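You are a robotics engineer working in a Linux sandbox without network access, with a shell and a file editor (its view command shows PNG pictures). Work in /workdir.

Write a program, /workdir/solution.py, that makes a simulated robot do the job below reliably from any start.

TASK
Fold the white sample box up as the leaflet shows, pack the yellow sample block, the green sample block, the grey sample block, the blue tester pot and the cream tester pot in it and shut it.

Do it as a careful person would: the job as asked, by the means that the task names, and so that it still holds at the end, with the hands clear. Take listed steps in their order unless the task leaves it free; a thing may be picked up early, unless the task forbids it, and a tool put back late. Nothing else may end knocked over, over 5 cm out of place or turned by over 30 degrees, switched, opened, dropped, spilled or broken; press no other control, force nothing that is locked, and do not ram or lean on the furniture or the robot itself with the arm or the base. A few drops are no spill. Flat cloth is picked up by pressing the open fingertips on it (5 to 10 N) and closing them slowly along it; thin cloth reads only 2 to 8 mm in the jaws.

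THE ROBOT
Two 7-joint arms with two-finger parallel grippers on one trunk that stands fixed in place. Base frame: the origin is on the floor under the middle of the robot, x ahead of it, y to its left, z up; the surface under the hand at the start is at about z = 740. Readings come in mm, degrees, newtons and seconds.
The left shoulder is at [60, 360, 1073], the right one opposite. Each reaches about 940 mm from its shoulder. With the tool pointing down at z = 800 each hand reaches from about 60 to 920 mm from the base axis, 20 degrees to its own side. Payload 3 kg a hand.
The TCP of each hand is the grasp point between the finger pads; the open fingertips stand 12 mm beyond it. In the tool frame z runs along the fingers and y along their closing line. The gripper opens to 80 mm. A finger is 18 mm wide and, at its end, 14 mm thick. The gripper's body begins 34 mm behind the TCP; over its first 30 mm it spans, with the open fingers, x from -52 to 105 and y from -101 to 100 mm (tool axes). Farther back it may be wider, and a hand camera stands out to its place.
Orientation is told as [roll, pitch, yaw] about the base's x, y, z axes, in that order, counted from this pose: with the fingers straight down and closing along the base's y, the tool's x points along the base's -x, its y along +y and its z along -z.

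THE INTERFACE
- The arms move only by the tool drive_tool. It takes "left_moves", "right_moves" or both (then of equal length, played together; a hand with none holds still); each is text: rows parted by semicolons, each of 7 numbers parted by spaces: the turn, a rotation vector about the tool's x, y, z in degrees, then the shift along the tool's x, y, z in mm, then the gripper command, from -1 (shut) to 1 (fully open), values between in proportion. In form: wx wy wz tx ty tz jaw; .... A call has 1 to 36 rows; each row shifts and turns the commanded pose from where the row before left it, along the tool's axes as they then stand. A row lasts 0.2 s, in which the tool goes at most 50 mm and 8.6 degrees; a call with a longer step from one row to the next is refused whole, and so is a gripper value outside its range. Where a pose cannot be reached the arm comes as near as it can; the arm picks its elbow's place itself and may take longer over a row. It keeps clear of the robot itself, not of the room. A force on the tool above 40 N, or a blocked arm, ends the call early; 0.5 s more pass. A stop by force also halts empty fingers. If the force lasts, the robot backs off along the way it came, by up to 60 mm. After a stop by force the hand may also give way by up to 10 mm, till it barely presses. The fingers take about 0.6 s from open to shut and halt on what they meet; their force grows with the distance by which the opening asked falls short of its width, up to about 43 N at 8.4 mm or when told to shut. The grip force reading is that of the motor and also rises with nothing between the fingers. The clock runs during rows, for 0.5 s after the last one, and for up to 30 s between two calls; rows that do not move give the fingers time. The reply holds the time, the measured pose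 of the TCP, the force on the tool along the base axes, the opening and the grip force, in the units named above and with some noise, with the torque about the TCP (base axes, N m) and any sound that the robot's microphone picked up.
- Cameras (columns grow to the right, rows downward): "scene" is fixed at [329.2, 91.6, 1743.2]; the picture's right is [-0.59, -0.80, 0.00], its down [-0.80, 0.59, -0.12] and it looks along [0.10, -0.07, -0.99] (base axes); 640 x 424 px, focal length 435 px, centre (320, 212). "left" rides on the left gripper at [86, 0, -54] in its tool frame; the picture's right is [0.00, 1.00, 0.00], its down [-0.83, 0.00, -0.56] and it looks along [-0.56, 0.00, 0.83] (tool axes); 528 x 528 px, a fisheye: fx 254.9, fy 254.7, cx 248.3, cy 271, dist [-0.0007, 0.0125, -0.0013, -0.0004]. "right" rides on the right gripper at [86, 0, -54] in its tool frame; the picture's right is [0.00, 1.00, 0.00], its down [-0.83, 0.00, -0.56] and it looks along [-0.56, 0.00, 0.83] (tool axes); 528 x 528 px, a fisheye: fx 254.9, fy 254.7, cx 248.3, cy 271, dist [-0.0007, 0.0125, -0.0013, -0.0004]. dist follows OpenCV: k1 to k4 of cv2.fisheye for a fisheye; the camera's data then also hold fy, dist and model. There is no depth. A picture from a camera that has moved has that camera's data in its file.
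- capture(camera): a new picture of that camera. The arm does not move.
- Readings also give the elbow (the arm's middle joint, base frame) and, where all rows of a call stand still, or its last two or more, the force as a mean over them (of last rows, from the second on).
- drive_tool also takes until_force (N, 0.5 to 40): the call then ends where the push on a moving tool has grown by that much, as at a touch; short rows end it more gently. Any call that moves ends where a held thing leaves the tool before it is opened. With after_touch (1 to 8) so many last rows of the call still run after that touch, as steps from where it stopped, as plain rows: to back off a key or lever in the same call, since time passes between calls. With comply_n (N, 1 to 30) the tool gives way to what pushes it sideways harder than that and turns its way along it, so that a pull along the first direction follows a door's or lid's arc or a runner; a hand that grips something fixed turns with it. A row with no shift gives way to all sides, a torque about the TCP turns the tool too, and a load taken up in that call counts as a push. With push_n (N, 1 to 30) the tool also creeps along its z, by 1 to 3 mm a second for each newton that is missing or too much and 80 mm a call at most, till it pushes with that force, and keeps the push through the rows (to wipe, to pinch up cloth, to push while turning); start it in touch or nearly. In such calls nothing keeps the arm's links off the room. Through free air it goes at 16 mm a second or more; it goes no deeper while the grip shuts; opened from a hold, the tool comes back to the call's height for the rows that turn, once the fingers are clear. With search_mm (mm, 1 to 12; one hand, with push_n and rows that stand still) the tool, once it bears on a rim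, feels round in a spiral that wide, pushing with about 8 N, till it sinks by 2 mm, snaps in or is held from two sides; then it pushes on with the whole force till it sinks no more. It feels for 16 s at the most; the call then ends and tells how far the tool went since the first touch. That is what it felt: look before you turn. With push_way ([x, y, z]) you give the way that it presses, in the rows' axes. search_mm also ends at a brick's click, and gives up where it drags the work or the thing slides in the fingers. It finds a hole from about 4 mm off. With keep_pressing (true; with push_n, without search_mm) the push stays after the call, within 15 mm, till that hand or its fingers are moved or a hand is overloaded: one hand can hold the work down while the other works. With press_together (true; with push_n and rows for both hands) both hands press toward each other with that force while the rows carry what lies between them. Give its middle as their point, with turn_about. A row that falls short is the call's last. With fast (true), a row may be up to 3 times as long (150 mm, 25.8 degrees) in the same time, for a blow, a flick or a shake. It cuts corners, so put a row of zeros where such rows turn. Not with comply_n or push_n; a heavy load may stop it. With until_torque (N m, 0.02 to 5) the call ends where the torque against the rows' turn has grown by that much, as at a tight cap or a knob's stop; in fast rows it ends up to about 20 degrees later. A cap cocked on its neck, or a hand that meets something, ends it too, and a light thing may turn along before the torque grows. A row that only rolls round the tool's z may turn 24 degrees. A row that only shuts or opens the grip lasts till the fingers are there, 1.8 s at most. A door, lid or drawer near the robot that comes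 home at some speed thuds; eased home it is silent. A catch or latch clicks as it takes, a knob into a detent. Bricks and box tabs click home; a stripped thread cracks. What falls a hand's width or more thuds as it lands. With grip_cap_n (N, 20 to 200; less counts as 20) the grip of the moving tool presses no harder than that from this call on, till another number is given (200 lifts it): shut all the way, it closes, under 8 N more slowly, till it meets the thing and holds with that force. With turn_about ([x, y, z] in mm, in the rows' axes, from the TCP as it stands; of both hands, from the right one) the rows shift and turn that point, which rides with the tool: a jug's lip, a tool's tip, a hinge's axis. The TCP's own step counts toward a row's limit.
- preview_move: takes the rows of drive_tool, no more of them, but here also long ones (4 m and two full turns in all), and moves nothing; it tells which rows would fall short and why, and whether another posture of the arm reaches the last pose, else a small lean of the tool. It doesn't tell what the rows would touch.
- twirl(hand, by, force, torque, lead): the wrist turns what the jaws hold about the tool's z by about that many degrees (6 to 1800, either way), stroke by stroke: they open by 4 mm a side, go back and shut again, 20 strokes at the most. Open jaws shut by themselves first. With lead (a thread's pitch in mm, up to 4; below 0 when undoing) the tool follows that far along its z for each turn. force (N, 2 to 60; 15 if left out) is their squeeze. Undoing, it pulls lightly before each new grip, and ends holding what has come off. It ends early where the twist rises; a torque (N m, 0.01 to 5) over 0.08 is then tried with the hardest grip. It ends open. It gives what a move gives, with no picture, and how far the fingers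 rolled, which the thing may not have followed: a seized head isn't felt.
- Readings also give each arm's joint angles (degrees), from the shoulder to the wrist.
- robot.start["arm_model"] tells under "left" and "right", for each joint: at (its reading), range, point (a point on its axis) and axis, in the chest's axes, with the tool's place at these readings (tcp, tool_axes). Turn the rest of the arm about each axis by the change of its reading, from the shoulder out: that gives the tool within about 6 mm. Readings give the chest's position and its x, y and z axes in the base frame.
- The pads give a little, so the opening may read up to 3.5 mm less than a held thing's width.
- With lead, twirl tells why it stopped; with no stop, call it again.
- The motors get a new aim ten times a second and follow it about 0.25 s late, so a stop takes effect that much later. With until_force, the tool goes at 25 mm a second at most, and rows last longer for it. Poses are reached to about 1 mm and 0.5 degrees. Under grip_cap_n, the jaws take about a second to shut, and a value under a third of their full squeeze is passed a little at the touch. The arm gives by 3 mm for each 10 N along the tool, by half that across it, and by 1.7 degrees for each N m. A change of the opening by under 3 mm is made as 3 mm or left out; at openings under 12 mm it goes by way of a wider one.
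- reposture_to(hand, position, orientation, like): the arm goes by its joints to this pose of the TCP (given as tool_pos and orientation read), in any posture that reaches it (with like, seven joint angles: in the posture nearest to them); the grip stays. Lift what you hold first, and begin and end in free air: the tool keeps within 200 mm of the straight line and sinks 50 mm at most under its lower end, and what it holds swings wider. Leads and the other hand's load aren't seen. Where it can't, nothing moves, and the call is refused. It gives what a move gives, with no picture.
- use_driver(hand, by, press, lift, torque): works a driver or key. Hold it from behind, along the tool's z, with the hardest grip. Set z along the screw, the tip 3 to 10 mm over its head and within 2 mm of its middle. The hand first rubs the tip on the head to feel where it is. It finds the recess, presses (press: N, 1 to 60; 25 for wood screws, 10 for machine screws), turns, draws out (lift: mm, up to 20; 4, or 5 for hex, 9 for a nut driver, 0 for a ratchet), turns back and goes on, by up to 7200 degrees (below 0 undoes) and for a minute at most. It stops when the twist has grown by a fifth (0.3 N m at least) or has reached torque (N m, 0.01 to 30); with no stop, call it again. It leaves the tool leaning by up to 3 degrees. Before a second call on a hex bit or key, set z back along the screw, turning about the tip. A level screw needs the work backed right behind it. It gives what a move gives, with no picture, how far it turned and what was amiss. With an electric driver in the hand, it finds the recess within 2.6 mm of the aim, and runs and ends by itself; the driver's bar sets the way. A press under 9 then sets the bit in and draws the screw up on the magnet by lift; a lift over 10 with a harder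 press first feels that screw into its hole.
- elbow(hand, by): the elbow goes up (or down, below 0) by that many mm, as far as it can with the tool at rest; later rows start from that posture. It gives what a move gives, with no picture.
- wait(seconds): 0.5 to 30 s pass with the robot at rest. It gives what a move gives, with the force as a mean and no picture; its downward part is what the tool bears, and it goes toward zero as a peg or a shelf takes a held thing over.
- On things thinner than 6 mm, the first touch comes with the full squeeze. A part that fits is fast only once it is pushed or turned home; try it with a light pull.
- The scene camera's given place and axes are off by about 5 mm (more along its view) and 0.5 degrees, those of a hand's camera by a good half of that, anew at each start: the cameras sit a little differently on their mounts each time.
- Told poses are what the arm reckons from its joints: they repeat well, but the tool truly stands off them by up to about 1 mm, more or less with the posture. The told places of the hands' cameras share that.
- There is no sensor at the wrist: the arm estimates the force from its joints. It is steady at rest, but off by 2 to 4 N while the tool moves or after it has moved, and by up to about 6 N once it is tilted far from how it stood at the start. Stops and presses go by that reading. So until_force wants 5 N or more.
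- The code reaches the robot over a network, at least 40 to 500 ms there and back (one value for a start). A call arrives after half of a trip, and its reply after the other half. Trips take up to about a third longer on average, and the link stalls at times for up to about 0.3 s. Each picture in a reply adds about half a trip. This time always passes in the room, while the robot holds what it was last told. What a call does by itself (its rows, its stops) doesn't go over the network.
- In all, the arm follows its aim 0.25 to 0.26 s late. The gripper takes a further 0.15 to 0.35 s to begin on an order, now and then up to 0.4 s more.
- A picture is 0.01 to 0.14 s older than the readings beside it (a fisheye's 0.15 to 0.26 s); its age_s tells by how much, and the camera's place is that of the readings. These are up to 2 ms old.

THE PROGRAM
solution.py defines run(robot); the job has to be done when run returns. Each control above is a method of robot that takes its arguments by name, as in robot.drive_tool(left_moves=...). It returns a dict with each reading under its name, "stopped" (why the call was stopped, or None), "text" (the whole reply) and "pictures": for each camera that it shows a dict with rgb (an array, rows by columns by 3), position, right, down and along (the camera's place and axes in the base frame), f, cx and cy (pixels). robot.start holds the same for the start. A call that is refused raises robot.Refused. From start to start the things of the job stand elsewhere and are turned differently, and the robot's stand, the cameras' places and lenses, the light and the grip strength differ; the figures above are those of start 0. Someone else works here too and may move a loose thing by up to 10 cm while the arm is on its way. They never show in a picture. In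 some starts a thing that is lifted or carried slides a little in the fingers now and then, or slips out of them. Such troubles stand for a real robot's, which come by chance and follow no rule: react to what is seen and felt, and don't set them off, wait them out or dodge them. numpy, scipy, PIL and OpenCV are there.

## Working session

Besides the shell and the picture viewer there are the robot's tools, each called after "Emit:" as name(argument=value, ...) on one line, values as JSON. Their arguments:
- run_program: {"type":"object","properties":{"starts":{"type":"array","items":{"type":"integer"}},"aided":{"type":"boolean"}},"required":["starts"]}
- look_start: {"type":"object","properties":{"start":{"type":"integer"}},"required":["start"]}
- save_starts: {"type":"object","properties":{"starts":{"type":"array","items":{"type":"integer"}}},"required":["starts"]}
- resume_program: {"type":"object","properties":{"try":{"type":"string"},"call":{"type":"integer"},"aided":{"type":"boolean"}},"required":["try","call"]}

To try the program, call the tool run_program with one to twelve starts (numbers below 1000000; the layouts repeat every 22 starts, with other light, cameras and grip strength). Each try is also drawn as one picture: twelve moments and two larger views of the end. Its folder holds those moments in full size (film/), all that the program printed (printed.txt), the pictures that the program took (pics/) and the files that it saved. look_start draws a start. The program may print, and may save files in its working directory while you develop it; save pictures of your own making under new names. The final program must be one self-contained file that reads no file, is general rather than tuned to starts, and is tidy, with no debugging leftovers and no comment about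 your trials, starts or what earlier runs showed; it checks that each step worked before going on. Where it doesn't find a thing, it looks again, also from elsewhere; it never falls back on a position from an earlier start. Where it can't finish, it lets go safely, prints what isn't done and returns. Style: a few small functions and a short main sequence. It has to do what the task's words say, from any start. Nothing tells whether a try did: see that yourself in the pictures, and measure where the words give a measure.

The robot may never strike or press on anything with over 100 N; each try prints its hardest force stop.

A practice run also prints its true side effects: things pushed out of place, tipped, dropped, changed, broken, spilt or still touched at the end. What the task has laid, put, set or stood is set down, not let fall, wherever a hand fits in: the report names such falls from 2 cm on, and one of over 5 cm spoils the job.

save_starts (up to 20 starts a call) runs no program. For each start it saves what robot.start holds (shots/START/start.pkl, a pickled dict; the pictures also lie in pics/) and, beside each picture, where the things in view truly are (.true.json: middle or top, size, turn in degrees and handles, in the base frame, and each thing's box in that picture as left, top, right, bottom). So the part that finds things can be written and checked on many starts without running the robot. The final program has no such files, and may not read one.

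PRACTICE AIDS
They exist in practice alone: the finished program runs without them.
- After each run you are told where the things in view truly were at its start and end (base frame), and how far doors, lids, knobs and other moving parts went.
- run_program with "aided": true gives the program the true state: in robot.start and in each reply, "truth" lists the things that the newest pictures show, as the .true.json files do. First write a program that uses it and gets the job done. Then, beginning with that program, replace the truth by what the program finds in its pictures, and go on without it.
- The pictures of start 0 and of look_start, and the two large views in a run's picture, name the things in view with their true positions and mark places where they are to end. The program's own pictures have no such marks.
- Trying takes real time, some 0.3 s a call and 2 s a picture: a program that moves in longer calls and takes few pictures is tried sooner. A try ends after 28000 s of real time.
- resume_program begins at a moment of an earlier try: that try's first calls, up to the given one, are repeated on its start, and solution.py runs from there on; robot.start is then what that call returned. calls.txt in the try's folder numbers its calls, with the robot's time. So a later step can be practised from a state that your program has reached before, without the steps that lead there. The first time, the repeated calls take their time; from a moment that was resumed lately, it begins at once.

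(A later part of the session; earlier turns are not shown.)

```bash
cd /workdir; ls; ls dev; wc -l dev/*.py; cat dev/core.py
```

```text
dev
mk
pics
runs
shots
solution.py
start0
truth.py
v
base.py
cal.py
cam.py
core.py
dry.py
fold.py
ik.py
kin.py
map.py
mock.py
off.py
q.py
shut.py
t1.py
t10.py
t11.py
t12.py
t13.py
t14.py
t15.py
t16.py
t17.py
t18.py
t19.py
t2.py
t20.py
t21.py
t22.py
t23.py
t24.py
t25.py
t26.py
t27.py
t28.py
t29.py
t3.py
t30.py
t3b.py
t4.py
t5.py
t6.py
t7.py
t8.py
t9.py
  124 dev/base.py
   11 dev/cal.py
   18 dev/cam.py
  211 dev/core.py
    5 dev/dry.py
  132 dev/fold.py
   41 dev/ik.py
   12 dev/kin.py
   13 dev/map.py
  116 dev/mock.py
   12 dev/off.py
    6 dev/q.py
   52 dev/shut.py
   13 dev/t1.py
   40 dev/t10.py
   17 dev/t11.py
   24 dev/t12.py
   18 dev/t13.py
   15 dev/t14.py
    8 dev/t15.py
   14 dev/t16.py
   22 dev/t17.py
   24 dev/t18.py
   24 dev/t19.py
   31 dev/t2.py
   28 dev/t20.py
   11 dev/t21.py
   15 dev/t22.py
   31 dev/t23.py
   18 dev/t24.py
   27 dev/t25.py
   29 dev/t26.py
   11 dev/t27.py
   27 dev/t28.py
   23 dev/t29.py
   32 dev/t3.py
    3 dev/t30.py
   20 dev/t3b.py
   30 dev/t4.py
   29 dev/t5.py
   31 dev/t6.py
   31 dev/t7.py
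   25 dev/t8.py
   27 dev/t9.py
 1451 total
import re
import numpy as np
import cv2
from scipy.spatial.transform import Rotation as Rot

np.set_printoptions(precision=1, suppress=True, linewidth=200)
X, Y, Z = np.eye(3)
DOWN = np.diag([-1.0, 1.0, -1.0])
TABLE = 740.0
TIP = 12.0


class Trouble(Exception):
    pass


def rot(axis, deg):
    return Rot.from_rotvec(np.multiply.outer(np.radians(deg), axis)).as_matrix()


def cs(deg):
    return np.cos(np.radians(deg)), np.sin(np.radians(deg))


class Frame:
    def __init__(self, x, y, yaw, side=1):
        self.x, self.y, self.yaw, self.side = x, y, yaw, side
        self.flip = np.diag([1.0, side, 1.0])
        self.axes = rot(Z, yaw) @ self.flip

    def __call__(self, x, y, z=0):
        return np.array([self.x, self.y, TABLE]) + self.axes @ np.array([x, y, z], float)

    def local(self, point):
        return (np.asarray(point) - self(0, 0)) @ self.axes

    def pose(self, point, turn, tool=(0, 0, TIP)):
        R = self.axes @ turn @ DOWN @ self.flip
        return self(*point) - R @ self.flip @ np.array(tool, float), R


def stance(yaw, lean=0, tilt=0):
    return rot(Y, tilt) @ rot(X, lean) @ rot(Z, yaw)


def above(pose, by):
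    return pose[0] + by * Z, pose[1]


class Arm:
    def __init__(self, robot, name):
        self.robot, self.name = robot, name
        self.take(robot.start)
        self.aim, self.jaw = self.pose, self.width

    def take(self, reply):
        read = lambda key: np.array(reply[f'{self.name}_{key}'], float)
        self.pose = read('tool_pos'), Rot.from_euler('xyz', read('orientation'), degrees=True).as_matrix() @ DOWN
        self.force, self.width, self.joints = read('wrist_force'), float(read('gripper_width')), read('joint angles')
        LAST[0] = reply
        open('log.txt', 'a').write(repr((self.name, reply['time_s'], [list(reply[h + k]) for h in ('left', 'right') for k in ('_tool_pos', '_orientation', '_joint angles', '_wrist_force')])) + '\n')
        for l in reply['text'].split('\n'):
            if not l.startswith(('left_', 'right_', 'time_s', 'chest', 'left joints', 'right joints', 'stops so')) and 'as much as was asked' not in l and reply is not self.robot.start:
                print('  >>', l[:150])
        return reply

    def rows(self, poses, step):
        (p0, R0), rows = self.aim, []
        for p, R in poses:
            turn = Rot.from_matrix(R0.T @ R).as_rotvec(degrees=True)
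            n = int(np.ceil(max(1, np.linalg.norm(p - p0) / step, np.linalg.norm(turn) / 8.4)))
            for k in range(n):
                shift = (R0 @ rot(turn, k / n)).T @ (p - p0) / n
                rows.append((' '.join('%.3f' % v for v in (*turn / n, *shift, min(1, self.jaw / 40 - 1))),
                             (p0 + (p - p0) * (k + 1) / n, R0 @ rot(turn, (k + 1) / n))))
            p0, R0 = p, R
        return rows

    def move(self, *poses, jaw=None, step=45, **options):
        self.jaw = self.jaw if jaw is None else jaw
        while poses:
            rows = self.rows(poses, step)
            batch, poses = rows[:36], [pose for _, pose in rows[36:]]
            reply = self.take(self.robot.drive_tool(**{self.name + '_moves': ';'.join(r for r, _ in batch)}, **options))
            self.aim = batch[-1][1]
            if reply['stopped'] or 'out of reach' in reply['text']:
                self.aim = self.pose
                if 'left the tool' in reply['text']:
                    poses = [pose for _, pose in rows[int(re.search(r'in row (\d+)', reply['text'])[1]) - 1:]]
                elif reply['stopped'] and 'until_force' in options and 'its limit' not in reply['text']:
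                    return True
                else:
                    print('HELD', gap(), [(LAST[0][h + '_joint angles'], LAST[0][h + '_elbow']) for h in ('left', 'right')], self.pose[0])
                    raise Trouble(f'the {self.name} arm was held up')
        return False

    def grip(self, jaw, **options):
        self.move(*[self.aim] * 3, jaw=jaw, **options)

    def touch(self, pose, force=5):
        return self.move(pose, step=2, until_force=force)

    def rise(self, height):
        self.take(self.robot.wait(seconds=0.5))
        self.aim = self.pose
        self.move(above(self.aim, max(0, TABLE + TIP + height - self.aim[0][2])))
        self.aim = self.pose

    def settle(self, pose):
        p, R = pose
        turn = Rot.from_matrix(R @ DOWN).as_euler('xyz', degrees=True)
        yaw = turn[2] if self.name == 'right' else -turn[2]
        like = [*ELBOW_OUT, (70 - yaw + 225) % 360 - 225]
        self.take(self.robot.reposture_to(hand=self.name, position=p.tolist(), orientation=turn.tolist(), like=like))
        self.aim = self.pose


ELBOW_OUT = (-35, 65, 70, 120, -75, 55)
LAST = [None]


def gap():
    A, ra, na = spheres('left', np.array(LAST[0]['left_joint angles'])); Bq, rb, nb = spheres('right', np.array(LAST[0]['right_joint angles']))
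    return round((np.linalg.norm(A[0][:, None] - Bq[0][None], axis=2) - ra[:, None] - rb[None]).min())


def tru(robot, cams=('left', 'right', 'scene')):
    T = {}
    for c in cams:
        T.update({t['name']: t for t in robot.capture(camera=c)['truth']})
    return T or {"white sample box": {"centre": [425.5, -130.5, 742], "yaw": 0, "tilt": 0}}


def hinges(robot, tag='', cams=('left', 'right', 'scene')):
    T = tru(robot, cams)
    b = T.get('white sample box')
    print(tag, 'gap', gap(), 'BOX', b and (b['centre'], b['yaw'], b['tilt']), ' '.join('%s=%.0f' % (''.join(w[0] for w in n[17:].split()), t['now']) for n, t in sorted(T.items()) if n.startswith('white sample box') and abs(t.get('now', 0)) > .5))
    return T


def low_corner(turn):
    return 9 * np.sign(round(turn[2, 0], 3))


def hold(arm, box, x, y, turn, jaw, force=22):
    spot = box.pose((x, y, 3), turn, (low_corner(turn), 0, TIP))
    arm.move(above(spot, 70), above(spot, 7), jaw=jaw)
    if not arm.touch(above(spot, -6), 6):
        raise Trouble('found nothing to hold down')
    arm.move(*[arm.aim] * 5, push_n=force, keep_pressing=True)


class Panel:
    def __init__(self, box, crease, out, width, turn, wedge=1.8, jaw=80, edge=None):
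        self.jaw = jaw
        self.box, self.crease, self.out, self.width = box, np.array([*crease, 0.0]), np.array([*out, 0.0]), width
        self.turn = rot(np.cross(Z, self.out), wedge) @ turn
        self.edge = np.array([low_corner(turn), (40 if jaw == 80 else -14 - jaw / 2) * np.sign(turn[:, 1] @ self.out), TIP]) if edge is None else np.array(edge)

    def at(self, u, z):
        return self.box.pose(self.crease + self.out * u + Z * z, self.turn, self.edge)

    def behind(self, angle, radius):
        c, s = cs(angle)
        return self.at(radius * c + 1.5 * s, 1.5 + radius * s - 1.5 * c)

    def read(self, arm):
        p, R = arm.pose
        d = self.box.local(p + R @ self.box.flip @ self.edge) - self.crease
        return d @ self.out, d[2]


def scoop(arm, panel, top=45, give=5.5, more=2.5):
    L = panel.width
    arm.move(panel.at(L + 7, 60), jaw=panel.jaw)
    arm.move(panel.at(L + 7, 5))
    arm.move(panel.at(L + 7, -1), step=2)
    aim = L + 1.5 - give
    for _ in range(4):
        arm.move(panel.at(aim, -1), step=3)
        e, z0 = panel.read(arm)
        if abs(e - aim - give) < .7:
            break
        aim -= 1.1 * (give - e + aim)
    pre = e - aim
    u = panel.box.axes @ panel.out
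    f = arm.force @ u
    def arc(a):
        c, s = cs(a)
        p = pre + more * np.interp(a, (0, 10, 22, 40), (0, 1, 1, -1))
        return panel.at(e - L + (L - p) * c, -1 + (L - p + p * c) * s)
    arm.move(*map(arc, np.arange(0, 20, 85 / L)))
    hinges(arm.robot, 'scoop z0 %.1f edge %.1f pre %.1f f %.1f > %s' % (z0, e, pre, f, arm.force), (arm.name,))
    arm.move(*map(arc, np.arange(20, top + 2, 170 / L)))
    c, s = cs(top)
    hinges(arm.robot, '   end %.1f' % (arm.force @ (u * c + Z * s)), (arm.name,))
    arm.move(panel.at((L + 6) * c, (L + 6) * s), panel.at(L + 8, (L + 6) * s), step=10)


def lift(panel, low, end=80):
    L = panel.width
    return [panel.at((L - 4) * cs(a)[0], max(3, (L - 3) * cs(a)[1] - low - 5 * a / 90)) for a in range(10, end + 1, 7)]


def overbend(arm, panel, peak, dwell):
    L = panel.width
    arm.move(panel.at(L + 8, 3))
    arm.move(*lift(panel, 6), *[panel.behind(a, L - 9) for a in [*range(90, peak, 8), peak]], step=8)
    print('over', arm.force, panel.read(arm))
    arm.robot.wait(seconds=dwell)
    arm.move(*[panel.behind(a, L - 9) for a in range(peak, 70, -20)], panel.at(15, L + 15), step=15)
```

```bash
cd /workdir; cat dev/ik.py; cat dev/shut.py; cat dev/t28.py; cat dev/t29.py; cat dev/t20.py
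```

```text
import numpy as np
from scipy.spatial.transform import Rotation as Rot
LIM = np.array([[-164, 164], [-99, 99], [-164, 164], [6, 174], [-164, 164], [-33, 179], [-209, 119.]])
S = np.array([60, -360, 1073.])
def rr(ax, a):
    return Rot.from_rotvec(np.multiply.outer(np.radians(a), np.eye(3)[ax])).as_matrix()
def mir(h):
    return np.diag([1., -1 if h == 'left' else 1, 1])
def frames(q):
    q = np.atleast_2d(q)
    R3 = rr(2, q[:, 0]) @ rr(1, q[:, 1]) @ rr(2, q[:, 2]); R4 = R3 @ rr(1, q[:, 3]); R5 = R4 @ rr(2, q[:, 4]); R6 = R5 @ rr(1, q[:, 5]); R7 = R6 @ rr(2, q[:, 6])
    E = S + R3 @ [82.5, 0, 316]; W = E + R4 @ [-82.5, 0, 384]; T = W + R6 @ [-88, 0, 207]
    return (S, R3), (E, R4), (W, R5), (W, R6), (T, R7)
def postures(h, p, R, step=3):
    M = mir(h); p = M @ p; R = M @ R @ M
    q7 = np.tile(np.arange(-209, 119., step), 2); sg = np.repeat([1, -1], len(q7) // 2)
    R6 = R @ rr(2, -q7); d = p - R6 @ [-88, 0, 207] - S
    L1, L2 = np.hypot(82.5, 316), np.hypot(82.5, 384)
    with np.errstate(invalid='ignore'):
        q4 = np.degrees(np.arccos(((d * d).sum(1) - L1 ** 2 - L2 ** 2) / (2 * L1 * L2)) + np.arctan(82.5 / 316) + np.arctan(82.5 / 384))
        c, s = np.cos(np.radians(q4)), np.sin(np.radians(q4))
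        a, b = 82.5 * c - 316 * s - 82.5, 82.5 * s + 316 * c + 384
        dx, dz = (d * R6[:, :, 0]).sum(1), (d * R6[:, :, 2]).sum(1)
        t = np.arctan2(dx, dz) + sg * np.arccos(b / np.hypot(dx, dz))
    ok = np.isfinite(t)
    if not ok.any(): return np.zeros((0, 7))
    q7, q4, a, b, d, t, R6 = (v[ok] for v in (q7, q4, a, b, d, t, R6))
    q6 = (-np.degrees(t) + 90) % 360 - 90
    R5 = R6 @ rr(1, -q6); f = R5[:, :, 2]; x4 = (d - b[:, None] * f) / a[:, None]
    q5 = np.degrees(np.arctan2(-(x4 * R5[:, :, 1]).sum(1), (x4 * R5[:, :, 0]).sum(1)))
    R3 = R5 @ rr(2, -q5) @ rr(1, -q4)
    q = np.column_stack([Rot.from_matrix(R3).as_euler('ZYZ', degrees=True), q4, q5, q6, q7])
    return q[((q > LIM[:, 0]) & (q < LIM[:, 1])).all(1)]
CAPS = [(0, (0, 0, 0), (0, 0, 250), 65, 'upper'), (1, (0, -55, 0), (0, 55, 0), 60, 'elbow'), (2, (0, 0, -310), (0, 0, -200), 58, 'fore'),
        (2, (0, 45, -190), (0, 85, 0), 46, 'plate'), (3, (0, -5, 0), (-88, 0, 0), 50, 'l6'), (3, (-88, 0, -35), (-88, 0, 75), 46, 'l7')]
def spheres(h, q, n=6):
    F = frames(q); P = []; r = []; nm = []
    for k, a, b, rad, name in CAPS:
        for v in np.linspace(a, b, n):
            P.append(F[k][0] + F[k][1] @ v); r.append(rad); nm.append(name)
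    return np.stack(P, 1) @ mir(h), np.array(r), nm
def tipped(B, a, point):
    return B.pose(np.array([0, 81.5, 1.5]) + rot(X, -a) @ (np.array(point) - [0, 81.5, 1.5]), stance(90, -a))
def lidp(B, a):
    c, s = cs(a)
    if a <= 70:
        r = 195 + a / 12
        return B.pose((0, 81.5 + r * c + 1.5 * s, 1.5 + r * s - 1.5 * c), stance(-90, -20), (-9, 0, TIP - 22))
    if a <= 90:
        y, z = 81.5 + 179 * c + 1.5 * s, 1.5 + 179 * s - 1.5 * c
    else:
        r = np.interp(a, (94, 118), (132, 92)); y, z = 81.5 + r * c + 1.5 * s, 48.3 + r * s - 1.5 * c
    return B.pose((0, y, z), stance(-90, -20), (-9, 0, TIP))
def tuckp(B, phi, a, r=31):
    c, s = cs(phi); c2, s2 = cs(a)
    return B.pose((-30, 81.5 - 153 * c - r * c2 - s2, 48.3 + 153 * s - r * s2 + c2), stance(90, 28), (-9, 0, TIP))
def shut(robot, F, K, B):
    stop = lambda y, z=24: B.pose((0, y, z), stance(90, 28), (-9, 0, TIP))
    spot = B.pose((0, -77, 51), stance(90, 28), (3, 0, TIP))
    F.move(above(spot, 70), above(spot, 9), jaw=70); F.touch(above(spot, -6), 6); print('touched'); F.move(*[F.aim] * 5, push_n=10, keep_pressing=True); print('pressed')
    K.move(B.pose((0, 330, 150), stance(-90, -20)), jaw=0)
    K.move(lidp(B, 26))
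    K.move(*[lidp(B, a) for a in range(30, 92, 4)], step=15)
    hinges(robot, 'up %s' % K.force)
    K.move(*[lidp(B, a) for a in range(94, 132, 4)], step=15)
    hinges(robot, '130 %s' % K.force)
    F.rise(56); F.move(stop(-150, 66)); F.grip(0)
    tuck(robot, F, K, B)
def edgep(B, phi, a, r, dy=0):
    c, s = cs(phi); c2, s2 = cs(a)
    return B.pose((0, 81.5 - 153 * c - r * c2 + dy, 48.3 + 153 * s - r * s2), stance(90, 24), (-9, 0, TIP - 8))
def tuck(robot, F, K, B):
    K.move(*[lidp(B, a) for a in [*range(134, 159, 4), 159]], step=15)
    F.move(edgep(B, 22, 26, 70), edgep(B, 22, 26, 45), step=15, jaw=60)
    F.move(edgep(B, 22, 26, 39), step=3)
    hinges(robot, 'met %s' % F.force)
    F.move(*[edgep(B, 22, a, 38) for a in range(29, 88, 3)], step=15)
    hinges(robot, '86 %s' % F.force)
    K.move(*[lidp(B, a) for a in np.arange(159.5, 164.1, .5)], step=15)
    hinges(robot, '164 %s' % K.force)
    K.move(*[lidp(B, a) for a in range(165, 171, 1)], step=15)
    hinges(robot, '170 %s' % K.force)
    F.move((F.aim[0] - 12 * B.axes[:, 1], F.aim[1]), step=3)
    F.move(B.pose((0, -200, 110), stance(90, 28)))
    K.move(*[lidp(B, a) for a in range(171, 179, 1)], step=15)
    K.touch(above(K.aim, -12), 10)
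    robot.wait(seconds=20)
    hinges(robot, 'home %s %s' % (K.force, B.local(K.pose[0])))
    K.move(above(K.aim, 25), step=2)
    hinges(robot, 'eased')
    K.move(B.pose((0, 0, 170), stance(-90, -15)), B.pose((0, 100, 240), stance(-90, -15)), step=8)
    robot.wait(seconds=30)
    hinges(robot, 'end')
def run(robot, B=Frame(425.5, -130.5, 0)):
    F, K = Arm(robot, 'right'), Arm(robot, 'left')
    hold(F, B, 0, 147, stance(90), 80, 28)
    K.settle(B.pose((0, 345, 90), stance(0)))
    scoop(K, Panel(B, (0, 281.3), (0, 1), 39, stance(0, 0, 8), -3, 0), give=4.5, more=1.5)
    overbend(K, Panel(B, (0, 281.3), (0, 1), 39, stance(-90, -8), 0, 0, (-9, 0, TIP)), 96, .5)
    K.move(B.pose((0, 320, 90), stance(-90)))
    for s in (1, -1):
        F.rise(10)
        hold(F, B, -10 * s, 147, stance(90), 70, 28)
        K.move(B.pose((s * 100, 280, 80), stance(-90, -8)), jaw=0)
        K.settle(B.pose((s * 120, 245, 80), stance(-90, -8)))
        scoop(K, Panel(B, (s * 77, 240), (s, 0), 38, stance(-90, -8), -3, 0), give=4.5, more=1.5)
        overbend(K, Panel(B, (s * 77, 248), (s, 0), 38, stance(-90, -15), 0, 0), 160, 15)
        K.move(B.pose((s * 60, 280, 80), stance(-90, -15)))
        hinges(robot, 'wing', ('left',))
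    K.settle(B.pose((0, 420, 150), stance(-90)))
    F.rise(80)
    P = (81.5, -40, 30)
    F.move(B.pose((0, 140, 170), stance(90)), tipped(B, 40, (81.5, -40, 90)), tipped(B, 40, P), jaw=40)
    F.grip(0, grip_cap_n=20); print('w', F.width)
    F.move(*[tipped(B, a, P) for a in range(38, 0, -2)]); print(F.force)
    F.grip(30)
    F.move(tipped(B, 0, (81.5, -40, 120)))
    T = hinges(robot, 'down')
    b = T['white sample box']; B = Frame(*b['centre'][:2], b['yaw'])
    shut(robot, F, K, B)
def carry(robot, arm, x, y, yaw, B, sx, sy, syaw, size):
    W = Frame(x, y, yaw)
    arm.settle(W.pose((0, 0, 130), stance(0)))
    arm.move(W.pose((0, 0, 30), stance(0)), jaw=size + 20)
    arm.move(W.pose((0, 0, 8), stance(0)), step=10)
    arm.grip(0, grip_cap_n=20)
    arm.move(W.pose((0, 0, 90), stance(0)), step=25)
    arm.move(B.pose((200, -10, 90), stance(syaw)), B.pose((sx, sy, 90), stance(syaw)), B.pose((sx, sy, 32), stance(syaw)), step=25)
    f = robot.wait(seconds=2)[arm.name + '_wrist_force']
    arm.move(B.pose((sx, sy, 11), stance(syaw)), step=6); w = arm.width; f1 = arm.force
    arm.grip(size + 6)
    arm.move(B.pose((sx, sy, 32), stance(syaw)), step=10)
    print('w', w, arm.width, f1, 'weight', np.array(f) - robot.wait(seconds=2)[arm.name + '_wrist_force'])
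    arm.move(B.pose((sx, sy, 130), stance(syaw)), B.pose((200, 0, 150), stance(syaw)), B.pose((200, 200, 150), stance(syaw)))
def run(robot, B=Frame(426, -130, 0)):
    F, K = Arm(robot, 'right'), Arm(robot, 'left')
    carry(robot, K, 634, 125, -52, B, -47, -2, 0, 55)
    carry(robot, K, 612, 334, 0, B, 47, -2, 0, 55)
    K.move(B.pose((150, 330, 220), stance(-45)))
    K.settle(B.pose((0, 330, 200), stance(-90)))
    F.settle(B.pose((0, -100, 150), stance(90)))
    hinges(robot, 'packed')
    shut(robot, F, K, B)
def tip(B, a, press):
    return B.pose(np.array([0, 81.5, 1.5]) + rot(X, -a) @ [0, -164.5 + press, 12], stance(90, 10), (-9, 0, TIP))
def run(robot, B=Frame(425.5, -130, 0)):
    F, K = Arm(robot, 'right'), Arm(robot, 'left')
    RK = stance(-90, -20)
    K.settle(B.pose((0, 240, 150), RK)); print(K.joints)
    F.settle(above(tip(B, 0, -15), 150)); print(F.joints)
    hold(K, B, 0, 254, RK, 80)
    F.move(above(tip(B, 0, -15), 70), tip(B, 0, -8), jaw=0)
    F.move(tip(B, 0, 4), step=3)
    F.move(*[tip(B, a, 4 if a < 30 else 2) for a in np.linspace(0, 92, 36)[1:]])
    robot.wait(seconds=20)
    F.move(*[tip(B, a, 1) for a in range(92, 55, -3)], tip(B, 56, -25))
    F.move(B.pose((0, 0, 200), stance(90)), B.pose((0, 140, 200), stance(90)))
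    F.settle(B.pose((0, 140, 150), stance(90)))
    hold(F, B, 0, 150, stance(90), 50)
    K.rise(60)
    for s in (1, -1):
        K.move(B.pose((s * 80, 280, 70), RK))
        P = Panel(B, (s * 77, 254), (s, 0), 38, RK)
        scoop(K, P)
        hinges(robot, 'scooped', ('left',))
        overbend(K, P, 165, 15)
        K.move(B.pose((s * 40, 280, 70), RK))
        hinges(robot, 'wing', ('left',))
    K.move(B.pose((30, 330, 120), stance(-90)))
    F.rise(5); F.move(above(F.aim, 40), step=3)
    hinges(robot, 'end')
```

```bash
cd /workdir; cat dev/base.py; cat dev/fold.py; cat dev/t12.py; cat dev/t15.py dev/t16.py
```

```text
import numpy as np
import cv2
from scipy.spatial.transform import Rotation as Rot

DOWN = np.diag([-1.0, 1.0, -1.0])
QUIET = False
HANDS = ('left', 'right')
np.set_printoptions(precision=1, suppress=True, linewidth=200)


def rot(axis, deg):
    return Rot.from_rotvec(np.asarray(axis, float) * np.radians(deg)).as_matrix()


def ori(rpy):
    return Rot.from_euler('xyz', rpy, degrees=True).as_matrix() @ DOWN

X, Y, Z = np.eye(3)

class Rig:
    def __init__(self, robot):
        self.robot = robot
        self.last = robot.start
        self.cmd = {h: self.pose(h) for h in HANDS}
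        self.jaw = {h: robot.start[h + '_gripper_width'] for h in HANDS}

    def pose(self, h):
        return np.array(self.last[h + '_tool_pos'], float), ori(self.last[h + '_orientation'])

    def force(self, h):
        return np.array(self.last[h + '_wrist_force'])

    def rows(self, h, path, step, turn):
        p0, R0 = self.cmd[h]
        out = []
        for p, R in path:
            p = np.asarray(p, float)
            R = R0 if R is None else R
            rv = Rot.from_matrix(R0.T @ R).as_rotvec()
            n = int(max(1, np.ceil(np.linalg.norm(p - p0) / step), np.ceil(np.degrees(np.linalg.norm(rv)) / turn)))
            Rk = R0
            for k in range(n):
                out.append(list(np.degrees(rv) / n) + list(Rk.T @ (p - p0) / n) + [min(1, self.jaw[h] / 40 - 1)])
                Rk = Rk @ Rot.from_rotvec(rv / n).as_matrix()
            p0, R0 = p, R
        self.cmd[h] = p0, R0
        return out

    def path(self, h, path, jaw=None, step=45, turn=8, **kw):
        if jaw is not None:
            self.jaw[h] = jaw
        rows = self.rows(h, path, step, turn)
        for i in range(0, len(rows), 36):
            txt = ';'.join(' '.join('%.3f' % v for v in r) for r in rows[i:i + 36])
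            self.last = self.robot.drive_tool(**{h + '_moves': txt}, **kw)
            for l in self.last['text'].split('\n'):
                if not l.startswith(('left_', 'right_', 'time_s', 'chest', 'left joints', 'right joints', 'stops so')) and 'as much as was asked' not in l:
                    QUIET or print('  >>', l)
            if self.last['stopped']:
                self.cmd[h] = self.pose(h)
                break
        return self.last

    def go(self, h, p, R=None, **kw):
        return self.path(h, [(p, R)], **kw)

    def say(self, h, tag='', B=None):
        p, R = self.pose(h)
        f = self.force(h)
        if B is not None:
            p, f = B.R.T @ (p - B.o), B.R.T @ f
        print(tag, h[0], 'p', p, 'F', f, 'w', self.last[h + '_gripper_width'], 'g', self.last[h + '_finger_force'], [l for l in self.last['text'].split('\n') if 'sound' in l.lower() or 'heard' in l.lower()] or '')


class Frame:
    def __init__(self, x, y, yaw):
        self.o = np.array([x, y, 740.0])
        self.R = rot(Z, yaw)

    def __call__(self, x, y, z):
        return self.o + self.R @ np.array([x, y, z], float)


def tbox(r):
    for t in r['truth']:
        if t['name'] == 'white sample box':
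            return Frame(t['centre'][0], t['centre'][1], t['yaw'])


def hinges(g, tag='', cams=('scene',)):
    T = {}
    for c in cams:
        r = g.robot.capture(camera=c)
        T.update({t['name']: t for t in r['truth']})
    b = T.get('white sample box')
    print(tag, 'BOX', b and (b['centre'], b['yaw'], b['tilt']), ' '.join('%s=%.0f' % (''.join(w[0] for w in n[17:].split()), t['now']) for n, t in T.items() if n.startswith('white sample box') and abs(t.get('now', 0)) > .5))
    return T


def H(B, yaw, lx=0, ly=0):
    return B.R @ rot(Y, ly) @ rot(X, lx) @ rot(Z, yaw) @ DOWN


def at(pt, R, off):
    return np.asarray(pt) - R @ np.asarray(off, float)


def pick_posture(h, p, R, ey):
    Q = postures(h, np.array(p, float), R)
    E = frames(Q)[1][0]
    margin = np.minimum(Q - LIM[:, 0], LIM[:, 1] - Q).min(1)
    return Q[np.argmin(np.abs(E[:, 1] + ey) + 1000 * (E[:, 2] < 1100) + 1000 * (Q[:, 5] < 5) + 1000 * (np.abs(Q[:, 4]) > 120) + 20 * np.maximum(0, 12 - margin))]


def repo(g, h, p, R, ey=400):
    q = pick_posture(h, p, R, ey)
    g.last = g.robot.reposture_to(hand=h, position=list(map(float, p)), orientation=Rot.from_matrix(R @ DOWN).as_euler('xyz', degrees=True).tolist(), like=q.tolist())
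    g.cmd[h] = np.array(p, float), R
    g.cmd[h] = g.pose(h)


def armgap(g):
    A, ra, na = spheres('left', np.array(g.last['left_joint angles'])); Bq, rb, nb = spheres('right', np.array(g.last['right_joint angles']))
    return round((np.linalg.norm(A[0][:, None] - Bq[0][None], axis=2) - ra[:, None] - rb[None]).min())
from math import sin, cos, radians


def cs(a):
    return cos(radians(a)), sin(radians(a))


class Crease:
    """Finger poses in the upright plane across a crease."""
    def __init__(self, B, x, y, out, R):
        self.o, self.u, self.R = B(x, y, 0), B.R @ np.array([*out, 0.0]), R
        self.off = np.array([9 * np.sign(round(-R[2, 0], 3)), -14 * np.sign(R[:, 1] @ self.u), 12])

    def at(self, u, z):
        return self.o + self.u * u + Z * z - self.R @ self.off, self.R

    def arc(self, a, r, back=0):
        c, s = cs(a)
        return self.at(r * c + back * s, 1.5 + r * s - back * c)

    def read(self, g, h):
        p, R = g.pose(h)
        d = p + R @ self.off - self.o
        return d @ self.u, d[2]


def hold(g, h, p, R, jaw, force=28, z=3):
    off = np.array([9 * np.sign(round(-R[2, 0], 3)), 0, 12])
    g.go(h, at(p + Z * 70, R, off), R, jaw=jaw)
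    g.go(h, at(p + Z * (z + 6), R, off))
    g.go(h, at(p + Z * (z - 6), R, off), until_force=6, step=2)
    g.path(h, [g.cmd[h]] * 5, push_n=force, keep_pressing=True)


def rise(g, h, z=70):
    p, R = g.pose(h)
    g.cmd[h] = p, R
    g.go(h, [p[0], p[1], 752 + z + 8])
    g.cmd[h] = g.pose(h)


def scoop(g, h, C, L, top=45, give=5.5):
    g.path(h, [C.at(L + 8, 65), C.at(L + 8, 5)], jaw=0)
    g.go(h, *C.at(L + 8, -4), until_force=5, step=2)
    z0 = C.read(g, h)[1]
    aim = L - give - 1
    for _ in range(4):
        g.go(h, *C.at(aim, z0 - 1.5), step=4)
        e = C.read(g, h)[0]
        if e - aim > give - .5:
            break
        aim -= 1.3 * (give - e + aim)
    pre = e - aim + 2
    e += 2
    f = g.force(h) @ C.u
    def arc(a):
        c, s = cs(a)
        return C.at(e - L + (L - pre) * c, z0 + (L - pre + pre * c) * s)
    A = np.degrees(np.cumsum([1.6, 2.4] + [3.3] * 60) / L)
    g.path(h, [arc(a) for a in A[A < top + 2]])
    c, s = cs(top)
    print('scoop z0 %.1f edge %.1f pre %.1f f %.1f end %.1f' % (z0, e, pre, f, g.force(h) @ (C.u * c + Z * s)))
    g.path(h, [C.at((L + 6) * c, (L + 6) * s), C.at(L + 8, (L + 6) * s)], step=10)


def lift(C, L, low, end=80):
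    way = [C.at(L + 8, 2)]
    for a in range(10, end + 1, 7):
        c, s = cs(a)
        way.append(C.at((L - 4) * c, max(2, (L - 3) * s - low - 5 * a / 90)))
    return way


def overbend(g, h, C, L, peak, dwell):
    way = lift(C, L, 6)
    g.go(h, *way[0], jaw=0)
    way += [C.arc(a, L - 9, 1.5) for a in [*range(90, peak, 8), peak]]
    g.path(h, way, step=8)
    print('over', g.force(h))
    g.robot.wait(seconds=dwell)
    g.path(h, [C.arc(a, L - 9, 1.5) for a in range(peak, 70, -20)] + [C.at(15, L + 15)], step=15)


def grip(g, h, width, **kw):
    g.path(h, [g.cmd[h]] * 3, jaw=width, **kw)


def ear(g, h, B, sx, sy, peak=146, tilt=82):
    r = 40 if sy < 0 else 36
    def P(a, up=41):
        T = rot(Y, sx * (90 - tilt)) @ rot(Z, sx * sy * a)
        return B(*(np.array([sx * 81.5, sy * 78.3, 1.5]) + T @ [0, sy * r, up])), B.R @ T @ rot(Z, -90 * sx * sy) @ DOWN
    g.path(h, [(P(0, 90)[0], H(B, 0)), P(0, 90), P(0)], jaw=50, turn=8.5)
    grip(g, h, 0, grip_cap_n=20)
    w = g.last[h + '_gripper_width']
    g.path(h, [P(a) for a in np.linspace(0, peak, 20)[1:]])
    print('ear w', w, g.last[h + '_gripper_width'], g.force(h), g.last[h + '_ft_torque'], 'q7', g.last[h + '_joint angles'][6])
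    g.robot.wait(seconds=10)
    g.path(h, [P(a) for a in np.linspace(peak, 85, 9)[1:]])
    grip(g, h, 25)
    g.go(h, *P(85, 90))


def front(g, F, K, B, x=45):
    R = H(B, 180)
    C = Crease(B, x, -81.5, (0, -1), R)
    g.go(F, *C.at(115, 80), jaw=0)
    scoop(g, F, C, 101, top=45, give=5)
    hinges(g, 'scooped', ALL)
    way = lift(C, 101, 10, 87)
    g.go(F, *way[0])
    g.path(F, way, step=12)
    hinges(g, 'up %s gap %d' % (g.force(F), armgap(g)), ALL)
    def edge(a, r=33):
        c, s = cs(a)
        c2, s2 = cs(2 * a)
        return -81.5 + 6.6 * s + r * s2 - 1.5 * c2, 48.8 + 6.6 * c + r * c2 + 1.5 * s2
    g.path(F, [(B(x, edge(a)[0] - 14, edge(a)[1] + 12), R) for a in range(0, 40, 5)], step=8)
    hinges(g, 'over %s' % g.force(F), ALL)
    y, z = edge(35)
    for w in (16, 32, 50):
        g.path(F, [(B(x, y - 14 - w / 2, z + 12), R)] * 3, jaw=w)
    hinges(g, 'open %s' % g.force(F), ALL)
    for a, w in ((42, 50), (48, 52), (54, 51), (60, 41), (66, 35), (72, 29), (78, 22), (84, 15), (88, 8)):
        y, z = edge(a)
        g.path(F, [(B(x, y - w / 2, z + 12), R)] * 3, jaw=w)
        hinges(g, 'a %d %s w %.1f' % (a, g.force(F), g.last[F + '_gripper_width']), (F,))
    g.path(F, [(B(x, -78.2, 29), R)] * 3, jaw=0, grip_cap_n=200); g.say(F, 'squeeze', B)
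    hinges(g, 'shut', ALL)
    grip(g, F, 60)
    g.go(F, B(x, -100, 150))
    hinges(g, 'free', ALL)
ALL = ('left', 'right', 'scene')
def run(robot):
    g = Rig(robot)
    B = tbox(robot.start)
    F, K = 'right', 'left'
    RF, RK = H(B, 90, 15), H(B, -90, -5)
    repo(g, K, B(0, 120, 200), RK, 450)
    repo(g, F, B(100, -100, 200), RF, 450)
    for s in (1, -1):
        hold(g, K, B(-34 * s, 57, 0), RK, 64)
        g.go(F, B(s * 130, -70, 80))
        C = Crease(B, s * 81.5, -28, (s, 0), RF)
        scoop(g, F, C, 47)
        overbend(g, F, C, 47, 153, 28)
        g.go(F, B(s * 100, -90, 90))
        rise(g, K)
        hinges(g, 'side gap %d' % armgap(g), ('left', 'scene'))
    hold(g, K, B(0, 255, 0), H(B, -90, -10), 80)
    for sy in (-1, 1):
        for sx in (1, -1):
            ear(g, F, B, sx, sy)
    g.go(F, B(0, -200, 150), H(B, 90))
    rise(g, K)
    hinges(g, 'end', ALL)
ALL = ('left', 'right', 'scene')
def run(robot):
    g = Rig(robot)
    B = Frame(427, 2.3, -3)
    F, K = 'right', 'left'
    g.go(K, B(-12, 80, 120), H(B, 0))
    hold(g, K, B(-12, 80, 0), H(B, 0), 80)
    front(g, F, K, B)
ALL = ('left', 'right', 'scene')
def run(robot):
    g = Rig(robot)
    B = Frame(427.5, 2.6, -3)
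    F, K = 'right', 'left'
    R = H(B, 180); x = 45
    def do(tag, y, z, w, lx=0):
        g.path(F, [(B(x, y, z + 12), H(B, 180, lx))] * 4, jaw=w, grip_cap_n=200); g.say(F, tag, B); hinges(g, '   ', (F,))
    do('loose', -78.2, 15, 16)
    do('shut', -78.2, 15, 0)
    do('down', -78.2, 8, 0)
    do('loose', -78.2, 15, 16)
    do('open', -78.2, 15, 40)
    print(g.last['text'][-300:])
```

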